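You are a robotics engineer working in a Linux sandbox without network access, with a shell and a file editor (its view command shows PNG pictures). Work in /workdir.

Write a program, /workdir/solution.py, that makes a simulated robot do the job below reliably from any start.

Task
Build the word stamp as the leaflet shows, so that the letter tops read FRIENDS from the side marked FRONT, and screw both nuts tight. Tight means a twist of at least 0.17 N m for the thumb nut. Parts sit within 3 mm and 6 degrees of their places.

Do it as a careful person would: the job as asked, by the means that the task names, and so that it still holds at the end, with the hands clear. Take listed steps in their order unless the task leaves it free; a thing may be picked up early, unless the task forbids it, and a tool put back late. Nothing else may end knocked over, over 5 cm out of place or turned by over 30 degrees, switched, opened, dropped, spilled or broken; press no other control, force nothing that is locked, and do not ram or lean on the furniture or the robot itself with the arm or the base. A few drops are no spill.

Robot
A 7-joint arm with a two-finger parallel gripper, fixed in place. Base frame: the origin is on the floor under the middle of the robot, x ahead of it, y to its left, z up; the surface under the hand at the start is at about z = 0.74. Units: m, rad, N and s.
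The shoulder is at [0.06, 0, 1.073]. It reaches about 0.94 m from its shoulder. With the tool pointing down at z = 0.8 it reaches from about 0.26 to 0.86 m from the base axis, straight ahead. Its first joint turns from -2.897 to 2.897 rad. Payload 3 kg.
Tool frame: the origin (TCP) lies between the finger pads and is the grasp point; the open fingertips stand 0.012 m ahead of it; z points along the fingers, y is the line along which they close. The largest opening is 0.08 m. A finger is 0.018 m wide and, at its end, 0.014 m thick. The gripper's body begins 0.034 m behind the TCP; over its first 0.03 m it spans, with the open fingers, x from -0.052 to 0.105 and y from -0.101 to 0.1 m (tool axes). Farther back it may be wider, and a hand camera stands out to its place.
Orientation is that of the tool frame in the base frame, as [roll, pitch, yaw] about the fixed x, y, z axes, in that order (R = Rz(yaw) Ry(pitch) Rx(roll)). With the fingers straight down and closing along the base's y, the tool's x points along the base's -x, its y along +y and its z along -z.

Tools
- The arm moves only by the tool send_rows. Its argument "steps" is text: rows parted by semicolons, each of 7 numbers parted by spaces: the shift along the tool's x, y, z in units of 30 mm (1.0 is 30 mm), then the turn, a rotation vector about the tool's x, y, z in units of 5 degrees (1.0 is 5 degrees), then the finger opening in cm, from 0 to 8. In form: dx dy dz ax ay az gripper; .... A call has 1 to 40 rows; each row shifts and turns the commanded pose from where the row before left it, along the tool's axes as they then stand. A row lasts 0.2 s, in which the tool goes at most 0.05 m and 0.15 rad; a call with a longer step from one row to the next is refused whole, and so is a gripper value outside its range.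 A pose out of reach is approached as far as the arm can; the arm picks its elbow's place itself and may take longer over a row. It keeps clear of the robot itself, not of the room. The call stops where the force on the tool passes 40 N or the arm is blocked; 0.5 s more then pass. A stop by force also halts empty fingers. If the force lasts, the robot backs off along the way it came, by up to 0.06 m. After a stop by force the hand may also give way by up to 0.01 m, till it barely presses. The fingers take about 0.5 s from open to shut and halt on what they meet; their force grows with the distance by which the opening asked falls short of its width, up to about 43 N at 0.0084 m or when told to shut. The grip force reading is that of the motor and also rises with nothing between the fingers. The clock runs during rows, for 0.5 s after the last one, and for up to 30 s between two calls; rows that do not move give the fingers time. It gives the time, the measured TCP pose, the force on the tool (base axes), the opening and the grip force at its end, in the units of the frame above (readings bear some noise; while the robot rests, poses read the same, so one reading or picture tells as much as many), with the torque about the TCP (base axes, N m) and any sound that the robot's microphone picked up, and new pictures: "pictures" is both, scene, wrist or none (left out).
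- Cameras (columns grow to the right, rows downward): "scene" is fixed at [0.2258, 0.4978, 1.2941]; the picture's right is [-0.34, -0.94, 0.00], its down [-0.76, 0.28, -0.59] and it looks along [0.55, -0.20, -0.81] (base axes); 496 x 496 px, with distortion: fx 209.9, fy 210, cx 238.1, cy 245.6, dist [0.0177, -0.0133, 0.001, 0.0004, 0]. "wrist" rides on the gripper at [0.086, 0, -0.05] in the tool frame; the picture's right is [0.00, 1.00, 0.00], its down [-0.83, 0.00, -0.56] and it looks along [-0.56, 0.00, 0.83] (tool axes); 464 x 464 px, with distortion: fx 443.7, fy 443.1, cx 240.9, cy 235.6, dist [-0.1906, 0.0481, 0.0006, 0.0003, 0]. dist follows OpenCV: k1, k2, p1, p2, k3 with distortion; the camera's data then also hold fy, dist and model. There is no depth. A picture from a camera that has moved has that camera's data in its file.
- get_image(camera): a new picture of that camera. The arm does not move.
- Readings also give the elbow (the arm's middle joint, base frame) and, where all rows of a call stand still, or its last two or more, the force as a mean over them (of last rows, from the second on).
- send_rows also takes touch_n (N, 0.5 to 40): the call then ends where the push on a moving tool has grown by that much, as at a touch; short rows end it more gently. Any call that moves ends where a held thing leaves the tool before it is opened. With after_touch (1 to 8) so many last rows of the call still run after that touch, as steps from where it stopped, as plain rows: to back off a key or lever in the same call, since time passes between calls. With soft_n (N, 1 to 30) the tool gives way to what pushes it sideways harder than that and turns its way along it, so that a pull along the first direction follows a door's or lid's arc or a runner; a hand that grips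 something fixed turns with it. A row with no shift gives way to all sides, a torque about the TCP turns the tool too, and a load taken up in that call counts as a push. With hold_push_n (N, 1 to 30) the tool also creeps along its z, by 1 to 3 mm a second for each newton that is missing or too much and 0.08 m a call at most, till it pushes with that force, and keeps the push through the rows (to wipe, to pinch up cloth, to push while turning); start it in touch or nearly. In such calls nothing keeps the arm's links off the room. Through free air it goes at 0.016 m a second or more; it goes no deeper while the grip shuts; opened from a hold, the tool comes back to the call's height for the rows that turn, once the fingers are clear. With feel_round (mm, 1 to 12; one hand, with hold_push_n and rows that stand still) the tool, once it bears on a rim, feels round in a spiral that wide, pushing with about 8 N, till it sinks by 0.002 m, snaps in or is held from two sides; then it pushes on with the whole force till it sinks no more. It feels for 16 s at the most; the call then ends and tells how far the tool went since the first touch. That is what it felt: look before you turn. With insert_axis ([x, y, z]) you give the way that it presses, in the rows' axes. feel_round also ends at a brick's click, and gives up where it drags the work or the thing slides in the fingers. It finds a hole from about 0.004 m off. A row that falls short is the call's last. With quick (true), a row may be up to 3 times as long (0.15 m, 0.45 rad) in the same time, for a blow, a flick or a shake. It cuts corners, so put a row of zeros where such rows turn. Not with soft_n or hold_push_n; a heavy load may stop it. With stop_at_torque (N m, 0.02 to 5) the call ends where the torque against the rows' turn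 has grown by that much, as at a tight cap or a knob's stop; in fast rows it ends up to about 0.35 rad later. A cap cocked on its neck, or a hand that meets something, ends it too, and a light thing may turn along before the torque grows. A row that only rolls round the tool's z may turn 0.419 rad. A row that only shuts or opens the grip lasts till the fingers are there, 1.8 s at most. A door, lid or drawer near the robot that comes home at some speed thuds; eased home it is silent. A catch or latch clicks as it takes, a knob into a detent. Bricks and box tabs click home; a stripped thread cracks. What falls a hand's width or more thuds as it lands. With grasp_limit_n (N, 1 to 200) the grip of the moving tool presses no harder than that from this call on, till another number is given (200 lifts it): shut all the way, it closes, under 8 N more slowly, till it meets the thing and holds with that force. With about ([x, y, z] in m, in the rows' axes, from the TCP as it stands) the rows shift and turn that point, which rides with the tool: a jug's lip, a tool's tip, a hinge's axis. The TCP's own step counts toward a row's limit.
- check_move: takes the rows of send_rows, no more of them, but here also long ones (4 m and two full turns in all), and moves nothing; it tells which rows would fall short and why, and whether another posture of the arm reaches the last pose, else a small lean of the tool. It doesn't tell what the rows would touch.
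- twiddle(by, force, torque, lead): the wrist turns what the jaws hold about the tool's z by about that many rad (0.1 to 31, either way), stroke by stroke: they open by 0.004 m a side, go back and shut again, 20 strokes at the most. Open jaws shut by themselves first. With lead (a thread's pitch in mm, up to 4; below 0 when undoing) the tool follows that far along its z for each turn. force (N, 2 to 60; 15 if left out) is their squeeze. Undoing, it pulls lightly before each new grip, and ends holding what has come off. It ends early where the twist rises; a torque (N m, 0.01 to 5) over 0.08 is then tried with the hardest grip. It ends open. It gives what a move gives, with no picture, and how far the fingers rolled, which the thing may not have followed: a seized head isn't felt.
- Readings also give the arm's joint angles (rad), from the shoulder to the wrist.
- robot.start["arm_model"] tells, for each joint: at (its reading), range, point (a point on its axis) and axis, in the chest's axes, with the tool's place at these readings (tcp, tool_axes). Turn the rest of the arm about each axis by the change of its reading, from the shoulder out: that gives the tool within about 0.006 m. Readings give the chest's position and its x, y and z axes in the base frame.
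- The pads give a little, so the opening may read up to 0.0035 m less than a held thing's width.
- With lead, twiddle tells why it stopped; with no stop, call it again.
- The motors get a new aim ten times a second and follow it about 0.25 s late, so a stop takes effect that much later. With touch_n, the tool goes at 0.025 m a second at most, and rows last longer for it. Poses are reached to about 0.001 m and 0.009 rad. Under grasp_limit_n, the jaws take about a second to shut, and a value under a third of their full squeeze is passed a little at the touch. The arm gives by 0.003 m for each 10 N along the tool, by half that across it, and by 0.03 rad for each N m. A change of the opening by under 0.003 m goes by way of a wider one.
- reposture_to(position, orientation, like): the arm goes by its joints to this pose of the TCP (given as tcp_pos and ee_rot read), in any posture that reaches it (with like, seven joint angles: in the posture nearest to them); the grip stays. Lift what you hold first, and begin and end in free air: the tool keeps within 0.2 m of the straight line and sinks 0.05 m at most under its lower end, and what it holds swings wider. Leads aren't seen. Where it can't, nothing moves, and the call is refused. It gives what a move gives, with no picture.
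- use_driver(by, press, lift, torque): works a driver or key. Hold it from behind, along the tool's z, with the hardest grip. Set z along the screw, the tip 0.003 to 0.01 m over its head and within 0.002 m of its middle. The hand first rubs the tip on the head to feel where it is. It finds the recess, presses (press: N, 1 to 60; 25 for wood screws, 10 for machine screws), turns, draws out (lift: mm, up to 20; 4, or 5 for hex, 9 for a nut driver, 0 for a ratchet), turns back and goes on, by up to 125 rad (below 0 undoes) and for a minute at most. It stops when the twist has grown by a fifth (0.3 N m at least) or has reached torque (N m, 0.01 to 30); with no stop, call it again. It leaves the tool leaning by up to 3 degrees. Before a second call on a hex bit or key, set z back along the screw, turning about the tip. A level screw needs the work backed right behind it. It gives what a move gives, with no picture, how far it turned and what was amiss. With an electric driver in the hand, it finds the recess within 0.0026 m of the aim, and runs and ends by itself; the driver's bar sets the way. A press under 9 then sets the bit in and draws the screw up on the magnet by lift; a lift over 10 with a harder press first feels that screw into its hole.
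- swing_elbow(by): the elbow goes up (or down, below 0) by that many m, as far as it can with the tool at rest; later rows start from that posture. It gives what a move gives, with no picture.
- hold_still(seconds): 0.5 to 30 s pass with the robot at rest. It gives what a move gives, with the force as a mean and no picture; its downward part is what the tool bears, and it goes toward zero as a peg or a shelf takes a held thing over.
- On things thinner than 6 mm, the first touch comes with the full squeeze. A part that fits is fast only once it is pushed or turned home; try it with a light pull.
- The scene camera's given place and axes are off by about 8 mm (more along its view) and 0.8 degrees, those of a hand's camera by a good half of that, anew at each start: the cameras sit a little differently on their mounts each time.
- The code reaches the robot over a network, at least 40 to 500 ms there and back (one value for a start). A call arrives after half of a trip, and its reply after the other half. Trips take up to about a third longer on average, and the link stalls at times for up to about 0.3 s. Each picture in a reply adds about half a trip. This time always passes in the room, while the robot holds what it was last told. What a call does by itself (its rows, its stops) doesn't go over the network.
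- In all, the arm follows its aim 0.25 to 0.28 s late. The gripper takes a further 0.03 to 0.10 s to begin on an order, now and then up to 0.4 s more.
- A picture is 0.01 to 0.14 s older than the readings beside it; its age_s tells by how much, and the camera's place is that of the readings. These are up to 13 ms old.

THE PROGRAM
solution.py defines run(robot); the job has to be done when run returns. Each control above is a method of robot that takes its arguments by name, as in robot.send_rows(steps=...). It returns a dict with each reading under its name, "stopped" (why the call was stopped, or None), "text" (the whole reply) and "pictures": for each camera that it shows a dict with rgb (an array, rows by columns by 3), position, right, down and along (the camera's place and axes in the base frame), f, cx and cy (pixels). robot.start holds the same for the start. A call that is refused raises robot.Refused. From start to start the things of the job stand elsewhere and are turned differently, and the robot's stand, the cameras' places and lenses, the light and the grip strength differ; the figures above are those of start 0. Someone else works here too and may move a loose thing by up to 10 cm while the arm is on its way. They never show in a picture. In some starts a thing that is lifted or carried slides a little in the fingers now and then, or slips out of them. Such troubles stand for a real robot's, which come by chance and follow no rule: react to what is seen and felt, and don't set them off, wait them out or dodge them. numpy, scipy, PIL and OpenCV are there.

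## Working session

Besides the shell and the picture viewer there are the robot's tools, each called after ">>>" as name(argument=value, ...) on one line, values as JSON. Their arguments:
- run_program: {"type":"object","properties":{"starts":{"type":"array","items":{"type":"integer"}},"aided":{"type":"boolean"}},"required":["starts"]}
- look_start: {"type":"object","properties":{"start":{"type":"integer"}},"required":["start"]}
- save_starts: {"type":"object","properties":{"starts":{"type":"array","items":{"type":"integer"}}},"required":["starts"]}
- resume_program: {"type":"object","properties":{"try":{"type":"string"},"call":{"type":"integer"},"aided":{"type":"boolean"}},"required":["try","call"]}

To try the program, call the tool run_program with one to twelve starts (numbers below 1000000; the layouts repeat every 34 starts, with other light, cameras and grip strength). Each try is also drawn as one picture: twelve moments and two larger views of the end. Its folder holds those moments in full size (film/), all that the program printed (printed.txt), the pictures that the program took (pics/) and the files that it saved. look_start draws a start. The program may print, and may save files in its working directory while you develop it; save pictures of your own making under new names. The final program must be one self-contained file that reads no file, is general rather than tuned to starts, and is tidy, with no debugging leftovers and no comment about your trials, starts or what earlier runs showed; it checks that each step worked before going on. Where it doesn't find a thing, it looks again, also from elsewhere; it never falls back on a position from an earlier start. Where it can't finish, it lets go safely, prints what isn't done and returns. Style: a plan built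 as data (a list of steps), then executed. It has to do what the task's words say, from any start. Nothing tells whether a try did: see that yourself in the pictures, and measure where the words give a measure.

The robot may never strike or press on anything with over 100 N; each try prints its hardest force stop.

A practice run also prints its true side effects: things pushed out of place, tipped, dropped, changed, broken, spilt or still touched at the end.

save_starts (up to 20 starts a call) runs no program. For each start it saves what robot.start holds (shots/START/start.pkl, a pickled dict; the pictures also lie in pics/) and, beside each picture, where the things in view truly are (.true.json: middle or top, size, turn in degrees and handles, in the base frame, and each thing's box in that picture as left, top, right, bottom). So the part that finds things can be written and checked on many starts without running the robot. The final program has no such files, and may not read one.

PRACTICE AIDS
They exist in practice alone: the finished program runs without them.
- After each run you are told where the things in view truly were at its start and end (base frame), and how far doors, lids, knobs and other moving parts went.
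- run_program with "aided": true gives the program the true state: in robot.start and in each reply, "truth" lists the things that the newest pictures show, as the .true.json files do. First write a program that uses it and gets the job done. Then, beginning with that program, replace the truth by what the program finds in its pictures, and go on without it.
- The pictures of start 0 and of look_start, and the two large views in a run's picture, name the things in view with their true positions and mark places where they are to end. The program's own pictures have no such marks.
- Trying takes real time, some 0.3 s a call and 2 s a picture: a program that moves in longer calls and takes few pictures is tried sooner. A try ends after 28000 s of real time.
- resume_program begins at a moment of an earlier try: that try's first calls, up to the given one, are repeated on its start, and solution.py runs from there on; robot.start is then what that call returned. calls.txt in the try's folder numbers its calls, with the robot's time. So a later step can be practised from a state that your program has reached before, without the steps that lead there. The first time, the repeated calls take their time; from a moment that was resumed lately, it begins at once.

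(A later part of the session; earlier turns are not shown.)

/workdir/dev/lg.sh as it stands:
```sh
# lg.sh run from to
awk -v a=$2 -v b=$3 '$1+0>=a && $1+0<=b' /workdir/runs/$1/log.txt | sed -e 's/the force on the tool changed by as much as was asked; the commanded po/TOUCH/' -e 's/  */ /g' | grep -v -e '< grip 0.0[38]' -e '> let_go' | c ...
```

>>> run_program(starts=[152,154,149,160], aided=true)

```text
start 152: the program ran to its end; ended at 3454 s after 1588 calls; force stops 0; side effects: none; picture: runs/015_start152/film.png
truly, at the start (base frame, m): red letter peg middle [0.607, 0.503, 0.767], turned 164.0 degrees; orange letter peg middle [0.503, 0.544, 0.767], turned -166.0 degrees; yellow letter peg middle [0.459, 0.36, 0.767], turned 161.0 degrees; green letter peg middle [0.343, 0.681, 0.758], turned -135.0 degrees; teal letter peg middle [0.534, 0.63, 0.767], turned -131.0 degrees; blue letter peg middle [0.542, 0.297, 0.767], turned -43.0 degrees; purple letter peg middle [0.241, 0.582, 0.758], turned -37.0 degrees; handle bar middle [0.828, 0.248, 0.765], turned -18.0 degrees; thumb nut middle [0.716, 0.179, 0.756], turned 135.0 degrees; thumb nut middle [0.765, 0.143, 0.756], turned 125.0 degrees; pink letter peg middle [0.375, 0.506, 0.767], turned -45.0 degrees
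truly, at the end (base frame, m): red letter peg middle [0.562, 0.389, 0.778], turned -45.0 degrees; orange letter peg middle [0.575, 0.375, 0.778], turned -45.0 degrees; yellow letter peg middle [0.589, 0.361, 0.778], turned -45.0 degrees; green letter peg middle [0.603, 0.347, 0.778], turned -45.0 degrees; teal letter peg middle [0.617, 0.334, 0.778], turned -45.0 degrees; blue letter peg middle [0.631, 0.32, 0.778], turned -45.0 degrees; purple letter peg middle [0.644, 0.306, 0.778], turned -45.0 degrees; handle bar middle [0.604, 0.348, 0.813], turned 135.0 degrees; thumb nut middle [0.765, 0.143, 0.756], turned 125.0 degrees; letter frame middle [0.603, 0.348, 0.794], turned -45.0 degrees; word stamp board middle [0.628, 0.373, 0.757], turned -45.0 degrees; black letter peg middle [0.474, 0.605, 0.767], turned -45.0 degrees; word stamp leaflet middle [0.802, 0.57, 0.873], turned -46.0 degrees
413 set peg I in its socket: the peg I slipped out of the fingers
816 put the left nut on its stud: the left nut slipped out of the fingers
934 put the left nut on its stud: the left nut slipped out of the fingers
1567 put the left nut on its stud: the left nut does not sit in its place
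2042 put the left nut on its stud: the left nut does not sit in its place
2301 put the left nut on its stud: the left nut slipped out of the fingers
2770 put the left nut on its stud: the left nut is not where it was seen
2975 put the left nut on its stud: the left nut slipped out of the fingers
3447 put the left nut on its stud: the left nut slipped out of the fingers
3454 Not done: put the left nut on its stud; put the right nut on its stud; run the nuts down; experiment

start 154: the program ran to its end; ended at 703 s after 363 calls; force stops 0; side effects: letter s is still touched; picture: runs/015_start154/film.png
truly, at the start (base frame, m): red letter peg middle [0.506, -0.254, 0.758], turned -124.0 degrees; orange letter peg middle [0.548, -0.158, 0.767], turned 1.0 degrees; yellow letter peg middle [0.466, -0.103, 0.758], turned 139.0 degrees; green letter peg middle [0.686, -0.175, 0.767], turned 115.0 degrees; teal letter peg middle [0.547, 0.178, 0.758], turned -153.0 degrees; blue letter peg middle [0.784, 0.008, 0.767], turned 108.0 degrees; purple letter peg middle [0.808, 0.192, 0.75], turned 42.0 degrees; handle bar middle [0.67, -0.553, 0.765], turned 97.0 degrees; thumb nut middle [0.595, -0.418, 0.756], turned 1.0 degrees; thumb nut middle [0.589, -0.512, 0.756], turned -155.0 degrees; letter frame middle [0.623, -0.23, 0.794], turned -90.0 degrees; word stamp board middle [0.658, -0.23, 0.757], turned -90.0 degrees
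truly, at the end (base frame, m): red letter peg middle [0.622, -0.172, 0.778], turned -90.0 degrees; orange letter peg middle [0.623, -0.192, 0.778], turned -89.0 degrees; yellow letter peg middle [0.622, -0.211, 0.778], turned -90.0 degrees; green letter peg middle [0.622, -0.23, 0.778], turned -90.0 degrees; teal letter peg middle [0.622, -0.25, 0.778], turned -90.0 degrees; blue letter peg middle [0.622, -0.269, 0.778], turned -89.0 degrees; purple letter peg middle [0.357, -0.437, 0.834], turned 51.0 degrees; handle bar middle [0.67, -0.553, 0.765], turned 97.0 degrees; thumb nut middle [0.595, -0.418, 0.756], turned 1.0 degrees; thumb nut middle [0.589, -0.512, 0.756], turned -155.0 degrees; letter frame middle [0.622, -0.23, 0.794], turned -90.0 degrees; word stamp board middle [0.658, -0.23, 0.757], turned -90.0 degrees
488 set peg D in its socket: the peg D slipped out of the fingers
703 set peg S in its socket: there is no clear way for the arm
703 set peg S in its socket: there is no clear way for the arm
703 set peg S in its socket: there is no clear way for the arm
703 set peg S in its socket: there is no clear way for the arm
703 set peg S in its socket: there is no clear way for the arm
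703 set peg S in its socket: there is no clear way for the arm
703 set peg S in its socket: there is no clear way for the arm
703 set peg S in its socket: there is no clear way for the arm
703 take the hand clear: there is no clear way for the arm
703 take the hand clear: there is no clear way for the arm
703 Not done: set peg S in its socket; lay the handle bar over the studs; put the left nut on its stud; put the right nut on its stud; run the nuts down; experiment

start 149: the program ran to its end; ended at 2434 s after 1014 calls; force stops 0; side effects: none; picture: runs/015_start149/film.png
truly, at the start (base frame, m): red letter peg middle [0.643, 0.197, 0.767], turned -148.0 degrees; orange letter peg middle [0.209, 0.379, 0.758], turned 106.0 degrees; yellow letter peg middle [0.555, 0.191, 0.758], turned 167.0 degrees; green letter peg middle [0.394, 0.418, 0.767], turned -85.0 degrees; teal letter peg middle [0.39, 0.583, 0.767], turned 28.0 degrees; blue letter peg middle [0.361, 0.555, 0.767], turned 29.0 degrees; purple letter peg middle [0.607, 0.511, 0.767], turned -134.0 degrees; handle bar middle [0.832, 0.27, 0.765], turned 138.0 degrees; thumb nut middle [0.754, 0.129, 0.756], turned -167.0 degrees; thumb nut middle [0.801, 0.094, 0.756], turned 135.0 degrees; letter frame middle [0.639, 0.313, 0.794], turned -45.0 degrees; word stamp board middle [0.663, 0.338, 0.757], turned -45.0 degrees
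truly, at the end (base frame, m): red letter peg middle [0.598, 0.354, 0.778], turned -45.0 degrees; orange letter peg middle [0.612, 0.34, 0.778], turned -45.0 degrees; yellow letter peg middle [0.625, 0.326, 0.778], turned -45.0 degrees; green letter peg middle [0.639, 0.312, 0.778], turned -45.0 degrees; teal letter peg middle [0.653, 0.298, 0.778], turned -45.0 degrees; blue letter peg middle [0.666, 0.285, 0.778], turned -45.0 degrees; purple letter peg middle [0.68, 0.271, 0.778], turned -45.0 degrees; handle bar middle [0.639, 0.312, 0.813], turned 135.0 degrees; thumb nut middle [0.704, 0.247, 0.814], turned -73.0 degrees; thumb nut middle [0.574, 0.378, 0.814], turned -179.0 degrees; letter frame middle [0.639, 0.313, 0.794], turned -45.0 degrees; word stamp board middle [0.663, 0.338, 0.757], turned -45.0 degrees; pink letter peg middle [0.41, 0.471, 0.767], turned -45.0 degrees; grey letter peg middle [0.46, 0.52, 0.767], turned -45.0 degrees; black letter peg middle [0.509, 0.57, 0.767], turned -45.0 degrees; word stamp leaflet middle [0.856, 0.523, 0.873], turned -45.0 degrees
822 set peg S in its socket: the peg S slipped out of the fingers
2434 The stamp reads FRIENDS and both nuts are tight.

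start 160: the program ran to its end; ended at 2212 s after 928 calls; force stops 0; side effects: none; picture: runs/015_start160/film.png
truly, at the start (base frame, m): red letter peg middle [0.569, -0.181, 0.767], turned 32.0 degrees; orange letter peg middle [0.74, 0.062, 0.767], turned -71.0 degrees; yellow letter peg middle [0.751, 0.264, 0.767], turned 34.0 degrees; green letter peg middle [0.728, 0.135, 0.767], turned 131.0 degrees; teal letter peg middle [0.387, 0.012, 0.758], turned 21.0 degrees; blue letter peg middle [0.53, 0.04, 0.767], turned 140.0 degrees; purple letter peg middle [0.482, 0.21, 0.758], turned -174.0 degrees; handle bar middle [0.642, -0.435, 0.765], turned -18.0 degrees; thumb nut middle [0.606, -0.275, 0.756], turned 56.0 degrees; pink letter peg middle [0.573, 0.193, 0.767], turned -90.0 degrees; grey letter peg middle [0.643, 0.193, 0.767], turned -90.0 degrees
truly, at the end (base frame, m): red letter peg middle [0.623, -0.022, 0.778], turned -90.0 degrees; orange letter peg middle [0.622, -0.041, 0.778], turned -90.0 degrees; yellow letter peg middle [0.622, -0.061, 0.778], turned -90.0 degrees; green letter peg middle [0.622, -0.08, 0.778], turned -90.0 degrees; teal letter peg middle [0.622, -0.099, 0.778], turned -90.0 degrees; blue letter peg middle [0.622, -0.119, 0.778], turned -90.0 degrees; purple letter peg middle [0.622, -0.138, 0.778], turned -90.0 degrees; handle bar middle [0.622, -0.081, 0.813], turned -90.0 degrees; thumb nut middle [0.623, 0.012, 0.814], turned -52.0 degrees; thumb nut middle [0.623, -0.172, 0.814], turned -122.0 degrees; letter frame middle [0.623, -0.08, 0.794], turned -90.0 degrees; word stamp board middle [0.658, -0.08, 0.757], turned -90.0 degrees; pink letter peg middle [0.573, 0.193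, 0.767], turned -90.0 degrees; grey letter peg middle [0.643, 0.193, 0.767], turned -90.0 degrees; word stamp leaflet middle [0.903, -0.072, 0.873], turned -89.0 degrees; black letter peg middle [0.713, 0.193, 0.767], turned -90.0 degrees
621 set peg D in its socket: the peg D slipped out of the fingers
935 put the right nut on its stud: the right nut slipped out of the fingers
2212 The stamp reads FRIENDS and both nuts are tight.
```

```bash
cd /workdir; grep -n '^DROPS' solution.py; grep -c DROP runs/015_*/log.txt; cat runs/015_start149/exp.txt runs/015_start160/exp.txt | cut -c1-420
```

```text
1569:DROPS={}
runs/015_start149/log.txt:0
runs/015_start152/log.txt:0
runs/015_start154/log.txt:0
runs/015_start160/log.txt:0
1538 before t[x-92.2 z37.52 y-79.0 t0] h[x0.4 z34.52 y135.0 t0]
TWIDDLE left nut 0.08 | the twist at the wrist rose to the torque asked for | {'time_s': 1577.5, 'wrist_force': [1.1, 0.1, 0.0], 'mean force': [0.02, -0.02, 0.08], 'moment': [0.01, 0.0, -0.06], 'finger_gap': 0.0339, 'finger_force': 0.0, 'fingers rolled': 8.133, 'strokes': 5}
time_s: 1577.5
tcp_pos: [0.5738, 0.3777, 0.8227]
ee_rot: [3.142, -0.005, 2.775]
wrist_force: [1.1, 0.1, 0.0]
mean force: [0.02, -0.02, 0.08]
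moment: [0.01, 0.0, -0.06]
finger_gap: 0.0339
finger_force: 0.0
joint angles: [0.723, 0.62, -0.094, 1.866, 0.096, 0.665, 0.937]
elbow: [0.2542, 0.1618, 1.2823]
chest position: [-0.0002, -0.0, 1.0731]
chest axes: [[1.0, 0.0, 0.0], [0.0, 1.0, 0.0], [0.0, 0.0, 1.0]]
fingers rolled: 8.133
strokes: 5
stopped: the twist at the wrist rose to the torque asked for
1578 after t[x-92.9 z35.52 y-179.0 t0] h[x-0.3 z34.52 y136.0 t0]
1601 before t[x-93.3 z35.52 y-179.0 t0] h[x-0.7 z34.52 y136.0 t0] t[x91.3 z36.52 y-32.0 t0]
TWIDDLE right nut 0.2 | the twist at the wrist rose to the torque asked for | {'time_s': 1649.7, 'wrist_force': [0.3, 0.5, 0.0], 'mean force': [-0.07, 0.17, 0.28], 'moment': [0.0, 0.0, 0.0], 'finger_gap': 0.0335, 'finger_force': 0.0, 'fingers rolled': 5.463, 'strokes': 6}
1651 after t[x-93.3 z35.52 y-179.0 t0] h[x-0.7 z34.52 y135.0 t0] t[x91.3 z35.52 y-40.0 t0]
1669 before t[x-93.0 z35.52 y-179.0 t0] h[x-0.4 z34.52 y135.0 t0]
TWIDDLE left nut 0.2 | None | {'time_s': 1733.9, 'wrist_force': [-0.2, 0.3, -0.7], 'mean force': [-0.3, 0.23, 0.06], 'moment': [0.02, -0.01, -0.03], 'finger_gap': 0.034, 'finger_force': 0.0, 'fingers rolled': 10.175, 'strokes': 7}
1735 after t[x-93.0 z35.52 y-179.0 t0] h[x0.3 z34.52 y135.0 t0]
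1754 before t[x-93.2 z35.52 y-179.0 t0] h[x0.1 z34.52 y135.0 t0] t[x90.6 z35.52 y-40.0 t0]
TWIDDLE right nut 0.2 | the twist at the wrist rose to the torque asked for | {'time_s': 1807.5, 'wrist_force': [-0.4, 0.3, 0.8], 'mean force': [0.15, 0.02, 0.12], 'moment': [0.03, 0.03, 0.04], 'finger_gap': 0.0347, 'finger_force': 0.0, 'fingers rolled': 3.944, 'strokes': 8}
1808 after t[x-93.2 z35.52 y-179.0 t0] h[x-0.6 z34.52 y135.0 t0] t[x90.6 z35.52 y-45.0 t0]
1827 before t[x-93.1 z35.52 y-179.0 t0] h[x-0.5 z34.52 y135.0 t0]
TWIDDLE left nut 0.2 | None | {'time_s': 1889.5, 'wrist_force': [0.2, -1.0, -0.6], 'mean force': [-0.24, -0.19, -0.16], 'moment': [0.03, 0.02, -0.05], 'finger_gap': 0.034, 'finger_force': 0.0, 'fingers rolled': 6.964, 'strokes': 8}
1890 after t[x-93.1 z35.52 y-179.0 t0] h[x0.2 z34.52 y135.0 t0]
1933 probe right nut 0.12 base-0.02 gap21.0 ff41.6 stopTrue turned2 M-0.13 -0.05 t[x-93.4 z35.52 y-179.0 t0] h[x-0.7 z34.52 y135.0 t0] t[x90.5 z35.52 y-40.0 t0]
1953 probe right nut 0.16 base-0.01 gap21.0 ff41.6 stopTrue turned18 M-0.09 -0.02 t[x-93.4 z35.52 y-178.0 t0] h[x-0.0 z34.52 y136.0 t0] t[x91.2 z35.52 y-40.0 t0]
1975 probe right nut 0.2 base-0.01 gap20.7 ff42.0 stopTrue turned19 M-0.08 -0.00 t[x-93.4 z35.52 y-179.0 t0] h[x-0.0 z34.52 y135.0 t0] t[x91.2 z35.52 y-41.0 t0]
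1997 probe right nut 0.2 base-0.01 gap20.8 ff41.8 stopTrue turned19 M-0.06 -0.06 t[x-93.4 z35.52 y-179.0 t0] h[x-0.7 z34.52 y135.0 t0] t[x90.5 z35.52 y-42.0 t0]
2018 probe right nut 0.24 base0.01 gap21.1 ff41.9 stopTrue turned23 M-0.10 -0.04 t[x-93.4 z35.52 y-179.0 t0] h[x-0.7 z34.52 y135.0 t0] t[x90.5 z35.52 y-45.0 t0]
2038 probe right nut 0.24 base0.00 gap21.0 ff42.0 stopTrue turned26 M-0.04 -0.02 t[x-93.4 z35.52 y-179.0 t0] h[x-0.0 z34.52 y135.0 t0] t[x91.2 z35.52 y-48.0 t0]
2062 probe right nut 0.28 base0.01 gap20.9 ff41.6 stopFalse turned45 M0.25 0.09 t[x-92.7 z35.52 y-179.0 t0] h[x-0.0 z34.52 y135.0 t0] t[x91.9 z35.52 y-66.0 t0]
2080 probe right nut 0.32 base0.02 gap19.8 ff42.1 stopTrue turned8 M0.05 0.05 t[x-92.7 z35.52 y-179.0 t0] h[x-0.0 z34.52 y135.0 t0] t[x91.9 z35.52 y-73.0 t0]
2116 probe left nut 0.12 base0.01 gap21.1 ff42.0 stopTrue turned22 M-0.08 -0.05 t[x-92.4 z35.52 y-179.0 t0] h[x-0.4 z34.52 y135.0 t0]
2132 probe left nut 0.16 base0.03 gap21.3 ff42.2 stopTrue turned2 M-0.12 -0.06 t[x-92.4 z35.52 y-178.0 t0] h[x0.3 z34.52 y136.0 t0]
2154 probe left nut 0.2 base0.01 gap21.2 ff42.0 stopTrue turned21 M-0.02 -0.03 t[x-92.4 z35.52 y-178.0 t0] h[x0.3 z34.52 y135.0 t0]
2176 probe left nut 0.2 base-0.04 gap20.9 ff41.6 stopTrue turned21 M-0.11 0.07 t[x-93.1 z35.52 y-178.0 t0] h[x-0.4 z34.52 y136.0 t0]
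2193 probe left nut 0.24 base0.02 gap20.9 ff42.1 stopTrue turned23 M0.01 0.07 t[x-93.1 z35.52 y-179.0 t0] h[x-0.4 z34.52 y135.0 t0]
2211 probe left nut 0.24 base0.02 gap21.3 ff42.1 stopTrue turned22 M0.01 -0.00 t[x-93.1 z35.52 y-178.0 t0] h[x-0.4 z34.52 y135.0 t0]
2232 probe left nut 0.28 base0.01 gap21.1 ff41.9 stopTrue turned22 M-0.02 -0.04 t[x-93.1 z35.52 y-179.0 t0] h[x-0.4 z34.52 y135.0 t0]
2251 probe left nut 0.32 base-0.02 gap21.1 ff41.9 stopTrue turned22 M-0.08 0.09 t[x-92.4 z35.52 y-179.0 t0] h[x-0.4 z34.52 y135.0 t0]
2270 before t[x-92.5 z35.52 y-179.0 t0] h[x-0.6 z34.52 y135.0 t0] t[x91.3 z35.52 y-73.0 t0]
TWIDDLE right nut 0.25 | None | {'time_s': 2332.4, 'wrist_force': [0.2, -0.8, 0.1], 'mean force': [0.32, 0.06, 0.3], 'moment': [0.01, -0.01, 0.0], 'finger_gap': 0.0331, 'finger_force': 0.0, 'fingers rolled': 15.184, 'strokes': 6}
2333 after t[x-93.2 z35.52 y-179.0 t0] h[x-0.6 z34.52 y135.0 t0] t[x90.6 z35.52 y-73.0 t0]
2356 before t[x-92.9 z35.52 y-179.0 t0] h[x-0.2 z34.52 y135.0 t0]
TWIDDLE left nut 0.25 | None | {'time_s': 2417.6, 'wrist_force': [0.4, -0.5, -0.8], 'mean force': [-0.06, -0.09, -0.06], 'moment': [-0.04, -0.03, -0.02], 'finger_gap': 0.0343, 'finger_force': 0.1, 'fingers rolled': 15.01, 'strokes': 6}
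2419 after t[x-92.2 z35.52 y-179.0 t0] h[x0.5 z34.52 y135.0 t0]
1373 before t[x-91.0 z37.21 y57.0 t0] h[x2.0 z34.21 y-90.0 t0] t[x93.0 z36.21 y-78.0 t0]
TWIDDLE left nut 0.08 | the twist at the wrist rose to the torque asked for | {'time_s': 1420.0, 'wrist_force': [0.4, -0.6, 0.8], 'mean force': [0.03, -0.05, 0.22], 'moment': [-0.01, -0.02, -0.01], 'finger_gap': 0.0331, 'finger_force': 0.0, 'fingers rolled': 7.976, 'strokes': 6}
time_s: 1420.0
tcp_pos: [0.6227, 0.011, 0.823]
ee_rot: [3.141, -0.004, 1.841]
wrist_force: [0.4, -0.6, 0.8]
mean force: [0.03, -0.05, 0.22]
moment: [-0.01, -0.02, -0.01]
finger_gap: 0.0331
finger_force: 0.0
joint angles: [0.272, 0.464, -0.243, 2.164, 0.218, 0.538, 1.169]
elbow: [0.2713, 0.0387, 1.3202]
chest position: [-0.0, -0.0, 1.073]
chest axes: [[1.0, 0.0, 0.0], [0.0, 1.0, 0.0], [0.0, 0.0, 1.0]]
fingers rolled: 7.976
strokes: 6
stopped: the twist at the wrist rose to the torque asked for
1421 after t[x-91.0 z35.21 y-52.0 t0] h[x2.0 z34.21 y-90.0 t0] t[x93.0 z36.21 y-78.0 t0]
1441 before t[x-91.6 z35.21 y-52.0 t0] h[x1.4 z34.21 y-90.0 t0] t[x92.4 z36.21 y-78.0 t0]
TWIDDLE right nut 0.2 | the twist at the wrist rose to the torque asked for | {'time_s': 1484.7, 'wrist_force': [-0.9, 0.0, 0.4], 'mean force': [0.27, -0.03, -0.04], 'moment': [-0.01, 0.01, 0.01], 'finger_gap': 0.0338, 'finger_force': 0.1, 'fingers rolled': 5.829, 'strokes': 6}
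1486 after t[x-91.6 z35.21 y-52.0 t0] h[x1.4 z34.21 y-90.0 t0] t[x92.4 z35.21 y-56.0 t0]
1509 before t[x-90.9 z35.21 y-52.0 t0] h[x2.1 z34.21 y-90.0 t0] t[x93.0 z35.21 y-56.0 t0]
TWIDDLE left nut 0.2 | the twist at the wrist rose to the torque asked for | {'time_s': 1546.7, 'wrist_force': [-0.4, 0.3, 0.2], 'mean force': [0.07, 0.02, 0.09], 'moment': [0.0, 0.01, 0.0], 'finger_gap': 0.0339, 'finger_force': 0.1, 'fingers rolled': 4.852, 'strokes': 5}
1548 after t[x-91.0 z35.21 y-52.0 t0] h[x2.0 z34.21 y-90.0 t0] t[x93.0 z35.21 y-56.0 t0]
1575 before t[x-91.5 z35.21 y-52.0 t0] h[x1.5 z34.21 y-90.0 t0] t[x92.5 z35.21 y-56.0 t0]
TWIDDLE right nut 0.2 | the twist at the wrist rose to the torque asked for | {'time_s': 1615.2, 'wrist_force': [-0.5, 0.0, -0.1], 'mean force': [-0.17, 0.22, 0.17], 'moment': [-0.02, -0.02, 0.0], 'finger_gap': 0.0341, 'finger_force': 0.0, 'fingers rolled': 6.458, 'strokes': 5}
1616 after t[x-91.5 z35.21 y-52.0 t0] h[x0.5 z34.21 y-90.0 t0] t[x92.5 z35.21 y-63.0 t0]
1640 before t[x-91.1 z35.21 y-52.0 t0] h[x0.9 z34.21 y-90.0 t0] t[x92.9 z35.21 y-63.0 t0]
TWIDDLE left nut 0.2 | the twist at the wrist rose to the torque asked for | {'time_s': 1666.2, 'wrist_force': [0.4, 0.4, 0.1], 'mean force': [0.26, 0.17, -0.04], 'moment': [-0.03, 0.05, 0.0], 'finger_gap': 0.034, 'finger_force': 0.0, 'fingers rolled': 2.007, 'strokes': 4}
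1667 after t[x-91.1 z35.21 y-52.0 t0] h[x1.9 z34.21 y-90.0 t0] t[x92.9 z35.21 y-63.0 t0]
1713 probe right nut 0.12 base0.12 gap19.6 ff40.5 stopTrue turned7 M0.03 0.06 t[x-92.4 z35.21 y-53.0 t0] h[x0.6 z34.21 y-90.0 t0] t[x91.6 z35.21 y-72.0 t0]
1730 probe right nut 0.16 base-0.10 gap19.7 ff40.9 stopTrue turned3 M-0.01 0.00 t[x-92.4 z35.21 y-52.0 t0] h[x0.6 z34.21 y-90.0 t0] t[x91.6 z35.21 y-71.0 t0]
1746 probe right nut 0.2 base-0.04 gap19.7 ff40.9 stopTrue turned5 M-0.06 -0.03 t[x-92.4 z35.21 y-52.0 t0] h[x0.6 z34.21 y-90.0 t0] t[x91.6 z35.21 y-72.0 t0]
1769 probe right nut 0.2 base-0.13 gap19.8 ff41.1 stopTrue turned5 M-0.14 -0.04 t[x-92.4 z35.21 y-52.0 t0] h[x0.6 z34.21 y-90.0 t0] t[x91.6 z35.21 y-73.0 t0]
1790 probe right nut 0.24 base-0.11 gap19.9 ff41.4 stopTrue turned11 M-0.15 -0.04 t[x-92.4 z35.21 y-52.0 t0] h[x0.6 z34.21 y-90.0 t0] t[x91.6 z35.21 y-79.0 t0]
1813 probe right nut 0.24 base-0.03 gap20.5 ff40.8 stopTrue turned17 M-0.08 -0.06 t[x-92.4 z35.21 y-52.0 t0] h[x0.6 z34.21 y-90.0 t0] t[x91.6 z35.21 y-85.0 t0]
1837 probe right nut 0.28 base0.02 gap20.9 ff41.1 stopTrue turned31 M-0.11 0.01 t[x-91.4 z35.21 y-52.0 t0] h[x0.6 z34.21 y-90.0 t0] t[x92.6 z35.21 y-99.0 t0]
1863 probe right nut 0.32 base0.04 gap20.8 ff40.9 stopFalse turned45 M-0.03 -0.01 t[x-91.4 z35.21 y-52.0 t0] h[x1.6 z34.21 y-90.0 t0] t[x92.6 z35.21 y-122.0 t0]
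1902 probe left nut 0.12 base0.05 gap20.7 ff40.6 stopTrue turned2 M-0.04 -0.02 t[x-91.1 z35.21 y-52.0 t0] h[x1.9 z34.21 y-90.0 t0] t[x92.9 z35.21 y-122.0 t0]
1919 probe left nut 0.16 base0.02 gap20.7 ff40.6 stopTrue turned2 M-0.02 -0.03 t[x-91.1 z35.21 y-52.0 t0] h[x1.9 z34.21 y-90.0 t0] t[x92.9 z35.21 y-122.0 t0]
1943 probe left nut 0.2 base0.09 gap20.9 ff41.1 stopTrue turned32 M0.05 0.18 t[x-91.1 z35.21 y-53.0 t0] h[x1.9 z34.21 y-90.0 t0] t[x92.9 z35.21 y-122.0 t0]
1965 probe left nut 0.2 base0.02 gap20.7 ff41.1 stopTrue turned0 M-0.11 0.01 t[x-91.1 z35.21 y-52.0 t0] h[x1.9 z34.21 y-90.0 t0]
1987 probe left nut 0.24 base-0.01 gap21.0 ff41.1 stopTrue turned2 M-0.01 0.02 t[x-91.1 z35.21 y-52.0 t0] h[x0.9 z34.21 y-90.0 t0] t[x92.9 z35.21 y-122.0 t0]
2004 probe left nut 0.24 base0.05 gap20.7 ff41.2 stopTrue turned1 M-0.05 0.01 t[x-91.1 z35.21 y-52.0 t0] h[x1.9 z34.21 y-90.0 t0]
2025 probe left nut 0.28 base0.02 gap20.9 ff41.0 stopTrue turned4 M-0.06 -0.07 t[x-91.1 z35.21 y-52.0 t0] h[x1.9 z34.21 y-90.0 t0] t[x92.9 z35.21 y-122.0 t0]
2046 probe left nut 0.32 base0.00 gap20.7 ff41.3 stopTrue turned32 M0.23 0.25 t[x-92.1 z35.21 y-53.0 t0] h[x0.9 z34.21 y-90.0 t0]
2070 before t[x-92.4 z35.21 y-53.0 t0] h[x0.6 z34.21 y-90.0 t0] t[x91.6 z35.21 y-122.0 t0]
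TWIDDLE right nut 0.25 | the twist at the wrist rose to the torque asked for | {'time_s': 2101.5, 'wrist_force': [0.7, 0.6, -0.5], 'mean force': [0.03, 0.14, -0.03], 'moment': [-0.01, -0.02, -0.02], 'finger_gap': 0.034, 'finger_force': 0.1, 'fingers rolled': 4.852, 'strokes': 4}
2103 after t[x-91.4 z35.21 y-52.0 t0] h[x1.6 z34.21 y-90.0 t0] t[x92.6 z35.21 y-122.0 t0]
2123 before t[x-91.1 z35.21 y-52.0 t0] h[x1.8 z34.21 y-90.0 t0] t[x92.8 z35.21 y-122.0 t0]
TWIDDLE left nut 0.25 | None | {'time_s': 2194.8, 'wrist_force': [0.0, 0.8, 0.4], 'mean force': [0.11, 0.09, -0.05], 'moment': [-0.01, 0.02, 0.0], 'finger_gap': 0.0334, 'finger_force': 0.0, 'fingers rolled': 18.151, 'strokes': 7}
2196 after t[x-91.2 z35.21 y-52.0 t0] h[x1.8 z34.21 y-90.0 t0] t[x92.8 z35.21 y-122.0 t0]
```

```bash
cd /workdir; sh dev/lg.sh 015_start154 660 704 220 | head -40; for r in runs/0{08,09,10,11,12,13,15}_*; do echo "$r $(grep -c 'slipped' $r/printed.txt) $(tail -1 $r/calls.txt)"; done | awk '{printf "%s:%s(%s) ",substr($1,6),$2,$4}'
```

```text
 665.5 MOVED purple letter peg T<-424.0 182.9 -28.8 y130 t84> T<207.6 -265.4 -29.8 y120 t90>
 670.8 < shows peg S [199.0 -250.0 -30.5 h71.7 t89.6] 0.7556 = True agree0.85 readNone c[208.3, -265.9, -30.6] T<207.6 -265.4 -29.8 y120 t90> 
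 670.8 < recognise (v87 v88) peg S [200.0 -250.0 -30.3 h120.0 t90.0] = ([199.0 -250.0 -30.5 h71.7 t90.0] 0.7556) c[208.3, -265.9, -30.5] T<207.6 -265.4 -29.8 y120 t90> 
 670.8 < choose_hold peg S True = Hold(c8.6 w24 o38 fits0 rest0 [-9.8 0.0 -7.8 h-0.0 t120.0]) 
 670.8 > pick_up peg S Hold(c8.6 w24 o38 fits0 rest0 [-9.8 0.0 -7.8 h-0.0 t120.0]) 
 688.2 < shows peg S [200.2 -250.7 -30.6 h77.3 t90.0] 1.0000 = True agree0.81 read0.8250 c[209.4, -266.5, -30.6] T<207.6 -265.4 -29.8 y120 t90> 
 688.2 < follow v89 peg S = [200.2 -250.7 -30.6 h77.3 t90.0] c[209.4, -266.5, -30.6] T<207.6 -265.4 -29.8 y120 t90> 
 696.9 < settle [204.1 -257.4 -20.8 h120.3 t150.0] = None at[204.2 -257.5 -20.4 h120.2 t149.7] F[-0.3, -0.7, 0.2] gap37.4 
 698.4 < grip 0 = None at[204.3 -257.6 -20.4 h120.2 t150.2] F[-0.4, 0.1, -0.5] gap23.5 
 699.3 look v90 held c[209.5, -266.6, -30.8] T<208.6 -265.4 -29.8 y131 t90> [200.2 -250.7 -30.8 h161.1 t89.8]
 701.0 < nudge (0 0 0.0200) 0.0050 = None at[204.2 -257.8 -0.5 h120.2 t150.2] F[0.9, -0.4, 0.1] gap23.5 
 702.7 > put_down 
 702.7 < spot_for peg S = [200.0 -250.0 -2.2 h-60.0 t0.0] 
 702.7 ! put_down Trouble('there is no clear way for the arm')
 702.7 PRINT set peg S in its socket: there is no clear way for the arm
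 702.7 > put_down 
 702.7 < spot_for peg S = [200.0 -250.0 -2.2 h-60.0 t0.0] 
 702.7 ! put_down Trouble('there is no clear way for the arm')
 702.7 PRINT set peg S in its socket: there is no clear way for the arm
 702.7 > put_down 
 702.7 < spot_for peg S = [200.0 -250.0 -2.2 h-60.0 t0.0] 
 702.7 ! put_down Trouble('there is no clear way for the arm')
 702.7 PRINT set peg S in its socket: there is no clear way for the arm
 702.7 > put_down 
 702.7 < spot_for peg S = [200.0 -250.0 -2.2 h-60.0 t0.0] 
 702.7 ! put_down Trouble('there is no clear way for the arm')
 702.7 PRINT set peg S in its socket: there is no clear way for the arm
 702.7 > put_down 
 702.7 < spot_for peg S = [200.0 -250.0 -2.2 h-60.0 t0.0] 
 702.7 ! put_down Trouble('there is no clear way for the arm')
 702.7 PRINT set peg S in its socket: there is no clear way for the arm
 702.7 > put_down 
 702.7 < spot_for peg S = [200.0 -250.0 -2.2 h-60.0 t0.0] 
 702.7 ! put_down Trouble('there is no clear way for the arm')
 702.7 PRINT set peg S in its socket: there is no clear way for the arm
 702.7 > put_down 
 702.7 < spot_for peg S = [200.0 -250.0 -2.2 h-60.0 t0.0] 
 702.7 ! put_down Trouble('there is no clear way for the arm')
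 702.7 PRINT set peg S in its socket: there is no clear way for the arm
 702.7 > put_down 
008_start10:0(72.5) 008_start38:0(123.9) 008_start45:0(113.1) 008_start49:0(92.7) 008_start51:0(107.8) 008_start52:0(96.5) 008_start56:0(100.7) 008_start8:0(93.4) 009_start0:0(602.1) 009_start21:0(974.0) 009_start24:0(175.7) 009_start29:0(111.4) 009_start33:0(220.8) 010_start0:0(51.6) 010_start5:0(63.1) 010_start8:0(59.1) 011_start0:1(1415.4) 011_start44:0(2466.7) 011_start5:0(1842.1) 011_start56:0(2546.4) 011_start67:0(1702.7) 011_start8:0(1948.0) 012_start44:0(2065.7) 013_start103:0(1480.1) 013_start104:0(1732.5) 013_start105:3(1894.3) 013_start106:0(1763.0) 013_start108:0(1290.1) 013_start113:0(1825.6) 013_start114:0(1839.8) 013_start117:0(1643.8) 013_start119:0(1441.9) 013_start129:0(1653.7) 013_start130:3(1546.6) 013_start132:0(1405.8) 015_start149:1(2433.8) 015_start152:6(3454.2) 015_start154:1(702.7) 015_start160:2(2211.9) 
```

```bash
cd /workdir; sh dev/lg.sh 015_start152 760 1300 200 | grep -v -e '< shows' -e '< settle' -e '< nudge' | head -80; grep -h 'STOP' runs/014_start149/log.txt | tail -2 | cut -c1-300
```

```text
 767.3 look v105 held c[0.1, 0.3, 69.3] T<0.8 -0.4 70.2 y-180 t0> [0.0 0.4 53.3 h-179.7 t0.4]
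 767.3 < fit_board v105 0.0020 = ([0.1 0.1 0.1 h0.0 t0.0] 1.0000) T<-0.6 -0.4 15.2 y0 t0> 
 777.5 STOP send stopped in row 14: TOUCH at[22.0 0.1 55.2 h-0.1 t179.6] F[-0.5, 1.6, -0.9] gap20.0
 778.5 look v106 held c[-0.2, -0.2, 45.4] T<0.7 -0.5 46.2 y179 t1> [-0.2 -0.3 29.4 h179.9 t0.4]
 780.1 < grip 0.0298 = None at[23.2 -0.8 55.5 h-0.1 t179.6] F[0.5, -0.5, -0.4] gap29.6 
 781.8 > inspect handle bar 
 788.0 MOVED handle bar T<0.7 -0.5 46.2 y179 t1> T<0.0 0.2 34.2 y-180 t0>
 788.0 < fit_board v107 0.0120 = ([0.0 -0.2 -0.4 h-0.0 t0.0] 0.9055) T<-0.7 -0.5 15.2 y0 t0> 
 788.0 < inspect = -0.0010 
 788.0 < carry_out = True 
 788.0 > carry_out put the left nut on its stud 
 788.0 < choose_hold left nut True = Hold(c0.6 w22 o36 fits1 rest0 [0.0 0.0 3.0 h-165.0 t180.0]) 
 788.0 > pick_up left nut Hold(c0.6 w22 o36 fits1 rest0 [0.0 0.0 3.0 h-165.0 t180.0]) 
 797.2 < follow v108 left nut = [199.3 -38.1 -14.9 h-3.2 t0.0] c[199.3, -38.1, -22.4] T<199.0 -38.6 -22.8 y-180 t0> 
 807.7 < grip 0 = None at[199.1 -37.6 -11.9 h-168.1 t179.8] F[0.8, 0.6, 1.3] gap20.7 
 808.6 look v109 held c[199.4, -37.4, -22.5] T<198.9 -37.2 -21.8 y179 t1> [199.4 -37.4 -15.0 h-3.1 t0.2]
 812.0 > insert 
 815.6 STOP swing the held thing left the tool; the commanded pose is now the measured one at[-89.4 1.2 120.8 h-90.8 t179.7] F[0.3, -0.6, -0.3] gap0.0
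 815.6 ! insert Trouble('the left nut slipped out of the fingers')
 815.6 PRINT put the left nut on its stud: the left nut slipped out of the fingers
 815.6 > find 
 815.6 > survey 
 840.8 < survey = (v110 v111 v112 v113) 
 849.9 < recognise (v116 v117) left nut [204.0 -30.0 -7.0 h0.0 t0.0] = ([207.2 -22.7 -20.0 h149.9 t90.6] 0.8939) c[203.5, -29.2, -20.0] T<202.4 -29.4 -19.8 y-30 t90> 
 849.9 < choose_hold left nut True = Hold(c11.4 w22 o36 fits0 rest90 [0.0 8.5 -1.9 h-90.0 t110.0]) 
 849.9 > pick_up left nut Hold(c11.4 w22 o36 fits0 rest90 [0.0 8.5 -1.9 h-90.0 t110.0]) 
 860.5 < follow v118 left nut = [207.9 -21.7 -19.3 h150.2 t90.6] c[204.2, -28.2, -19.2] T<202.4 -29.4 -19.8 y-30 t90> 
 871.0 < grip 0 = None at[207.0 -23.7 -10.6 h59.6 t159.8] F[0.4, -0.2, 0.6] gap19.6 
 872.0 look v119 held c[204.4, -28.6, -19.2] T<203.8 -29.4 -19.8 y-31 t90> [208.2 -22.1 -19.3 h149.9 t90.3]
 875.4 > put_down 
 875.4 < spot_for left nut = [-440.0 -170.0 -28.3 h150.0 t90.0] 
 893.9 STOP send stopped in row 11: TOUCH at[-440.9 -171.6 -18.5 h60.3 t160.0] F[-0.7, -0.4, 0.8] gap19.8
 912.9 < recognise (v120 v121) left nut [-440.0 -170.0 -28.3 h150.0 t90.0] = ([-440.4 -170.4 -28.4 h149.6 t91.0] 0.8731) c[-444.2, -176.9, -28.3] T<-444.4 -176.3 -28.8 y-30 t90> 
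 912.9 < choose_hold left nut True = Hold(c10.0 w22 o36 fits0 rest90 [0.0 6.0 -5.0 h-90.0 t90.0]) 
 912.9 > pick_up left nut Hold(c10.0 w22 o36 fits0 rest90 [0.0 6.0 -5.0 h-90.0 t90.0]) 
 923.1 < follow v122 left nut = [-439.3 -169.6 -28.1 h150.6 t91.0] c[-442.9, -176.2, -28.0] T<-444.4 -176.3 -28.8 y-30 t90> 
 929.0 < grip 0 = None at[-441.4 -173.8 -22.0 h60.5 t179.0] F[0.6, -0.1, 0.0] gap19.7 
 930.0 look v123 held c[-443.0, -176.0, -27.8] T<-443.7 -177.0 -28.8 y-30 t90> [-439.3 -169.4 -27.9 h150.5 t91.0]
 933.9 STOP send stopped in row 5: the held thing left the tool; the commanded pose is now the measured one at[-440.9 -174.1 62.4 h60.5 t179.0] F[-0.1, 0.4, 0.4] gap0.1
 933.9 ! pick_up Trouble('the left nut slipped out of the fingers')
 933.9 PRINT put the left nut on its stud: the left nut slipped out of the fingers
 933.9 > find 
 933.9 > survey 
 959.1 < survey = (v124 v125 v126 v127) 
 968.5 < recognise (v130 v131) left nut [-423.0 -177.0 -16.0 h0.0 t0.0] = None T<-428.0 -189.6 -28.8 y-36 t90> T<259.0 -29.1 -22.8 y170 t0> 
 984.4 < recognise (v132 v133) left nut [-306.0 294.0 -16.0 h0.0 t0.0] = None T<259.0 -29.1 -22.8 y170 t0> 
 984.4 > survey 
 1018.9 < survey = (v134 v135 v136 v137) 
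 1036.3 < recognise (v140 v141) left nut [-414.0 279.0 -16.0 h0.0 t0.0] = None T<259.0 -29.1 -22.8 y170 t0> 
 1044.2 < recognise (v140 v142) left nut [-414.0 279.0 -16.0 h0.0 t0.0] = None T<259.0 -29.1 -22.8 y170 t0> 
 1044.2 < recognise (v141 v142) left nut [-414.0 279.0 -16.0 h0.0 t0.0] = None T<259.0 -29.1 -22.8 y170 t0> 
 1044.2 < recognise (v140 v141 v142) left nut [-414.0 279.0 -16.0 h0.0 t0.0] = None T<259.0 -29.1 -22.8 y170 t0> 
 1053.7 < recognise (v143 v144) left nut [-423.0 -186.0 -16.0 h0.0 t0.0] = None T<-428.0 -189.6 -28.8 y-36 t90> T<259.0 -29.1 -22.8 y170 t0> 
 1061.3 < recognise (v143 v145) left nut [-423.0 -186.0 -16.0 h0.0 t0.0] = ([-422.7 -185.4 -29.1 h134.1 t95.2] 0.5533) c[-428.1, -190.6, -28.4] T<-428.0 -189.6 -28.8 y-36 t90> 
 1061.3 < recognise (v144 v145) left nut [-423.0 -186.0 -16.0 h0.0 t0.0] = None T<-428.0 -189.6 -28.8 y-36 t90> T<259.0 -29.1 -22.8 y170 t0> 
 1061.3 < recognise (v143 v144 v145) left nut [-423.0 -186.0 -16.0 h0.0 t0.0] = None T<-428.0 -189.6 -28.8 y-36 t90> T<259.0 -29.1 -22.8 y170 t0> 
 1080.2 < recognise (v143 v146) left nut [-423.0 -186.0 -16.0 h0.0 t0.0] = ([-422.8 -183.6 -29.0 h144.0 t90.6] 0.8767) c[-427.2, -189.7, -28.9] T<-428.0 -189.6 -28.8 y-36 t90> 
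 1080.2 < recognise (v144 v146) left nut [-423.0 -186.0 -16.0 h0.0 t0.0] = ([-427.3 -192.1 -29.9 h-25.0 t92.9] 0.5217) c[-424.1, -185.3, -29.5] T<-428.0 -189.6 -28.8 y-36 t90> 
 1080.2 < recognise (v145 v146) left nut [-423.0 -186.0 -16.0 h0.0 t0.0] = ([-425.0 -184.3 -26.9 h143.8 t89.6] 0.7268) c[-429.5, -190.3, -27.0] T<-428.0 -189.6 -28.8 y-36 t90> 
 1080.2 < recognise (v143 v144 v145 v146) left nut [-423.0 -186.0 -16.0 h0.0 t0.0] = ([-422.4 -183.9 -29.2 h141.4 t91.6] 0.7500) c[-427.1, -189.8, -29.0] T<-428.0 -189.6 -28.8 y-36 t90> 
 1080.2 < choose_hold left nut True = Hold(c10.2 w22 o36 fits0 rest90 [0.0 6.0 -5.0 h-90.0 t90.0]) 
 1080.2 > pick_up left nut Hold(c10.2 w22 o36 fits0 rest90 [0.0 6.0 -5.0 h-90.0 t90.0]) 
 1097.3 < follow v147 left nut = [-423.1 -183.6 -28.7 h143.9 t90.6] c[-427.5, -189.6, -28.6] T<-428.0 -189.6 -28.8 y-36 t90> 
 1107.8 < grip 0 = None at[-425.4 -187.2 -23.6 h-125.7 t178.9] F[0.8, 0.0, 0.8] gap19.8 
 1108.8 look v148 held c[-427.5, -189.5, -28.4] T<-428.0 -189.6 -28.8 y-36 t90> [-423.1 -183.5 -28.6 h144.3 t91.0]
 1112.3 > put_down 
 1112.3 < spot_for left nut = [-440.0 -170.0 -28.3 h-0.0 t90.0] 
 1129.9 STOP send stopped in row 11: TOUCH at[-440.0 -165.4 -23.7 h89.9 t179.8] F[0.1, -0.1, 0.0] gap19.8
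 1148.2 < recognise (v149 v150) left nut [-440.0 -170.0 -28.3 h-0.0 t90.0] = ([-439.7 -171.0 -29.0 h-0.5 t90.0] 0.8177) c[-439.6, -163.5, -29.0] T<-440.2 -163.6 -28.8 y-180 t90> 
 1148.2 < choose_hold left nut True = Hold(c10.1 w22 o36 fits0 rest90 [0.0 6.0 -5.0 h-90.0 t90.0]) 
 1148.2 > pick_up left nut Hold(c10.1 w22 o36 fits0 rest90 [0.0 6.0 -5.0 h-90.0 t90.0]) 
 1159.3 < follow v151 left nut = [-439.2 -170.4 -28.6 h-0.2 t90.0] c[-439.1, -162.9, -28.6] T<-440.2 -163.6 -28.8 y-180 t90> 
 1165.2 < grip 0 = None at[-439.4 -165.7 -21.8 h89.8 t179.6] F[0.0, 0.3, -0.5] gap19.8 
 1166.1 look v152 held c[-439.8, -163.2, -28.8] T<-440.2 -163.6 -28.8 y-180 t90> [-439.8 -170.7 -28.8 h-0.2 t89.8]
 1169.6 > put_down 
 1169.6 < spot_for left nut = [-440.0 -170.0 -28.3 h-0.0 t90.0] 
 1183.8 STOP send stopped in row 11: TOUCH at[-439.8 -166.0 -22.2 h89.8 t179.9] F[0.6, -0.1, 0.2] gap19.8
 1202.0 < recognise (v153 v154) left nut [-440.0 -170.0 -28.3 h-0.0 t90.0] = None T<-440.2 -163.6 -28.8 y-180 t90> T<259.0 -29.1 -22.8 y170 t0> 
 1208.6 < recognise (v153 v155) left nut [-440.0 -170.0 -28.3 h-0.0 t90.0] = ([-440.7 -169.5 -26.4 h-1.3 t89.6] 0.6823) c[-440.5, -162.0, -26.4] T<-440.2 -163.6 -28.8 y-180 t90> 
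 1208.6 < recognise (v154 v155) left nut [-440.0 -170.0 -28.3 h-0.0 t90.0] = ([-439.2 -171.1 -29.4 h0.1 t90.2] 0.8341) c[-439.2, -163.6, -29.4] T<-440.2 -163.6 -28.8 y-180 t90> 
 1923.8   STOP send stopped in row 2: the torque grew by the amount asked; the commanded pose is now the measu  at[-91.7 -0.3 45.2 h-46.1 t179.9] F[1.2, -0.6, -0.4] gap19.8
 1949.5   STOP send stopped in row 3: the torque grew by the amount asked; the commanded pose is now the measu  at[92.0 -0.5 43.8 h-48.6 t180.0] F[0.2, 0.3, 0.5] gap19.8
```

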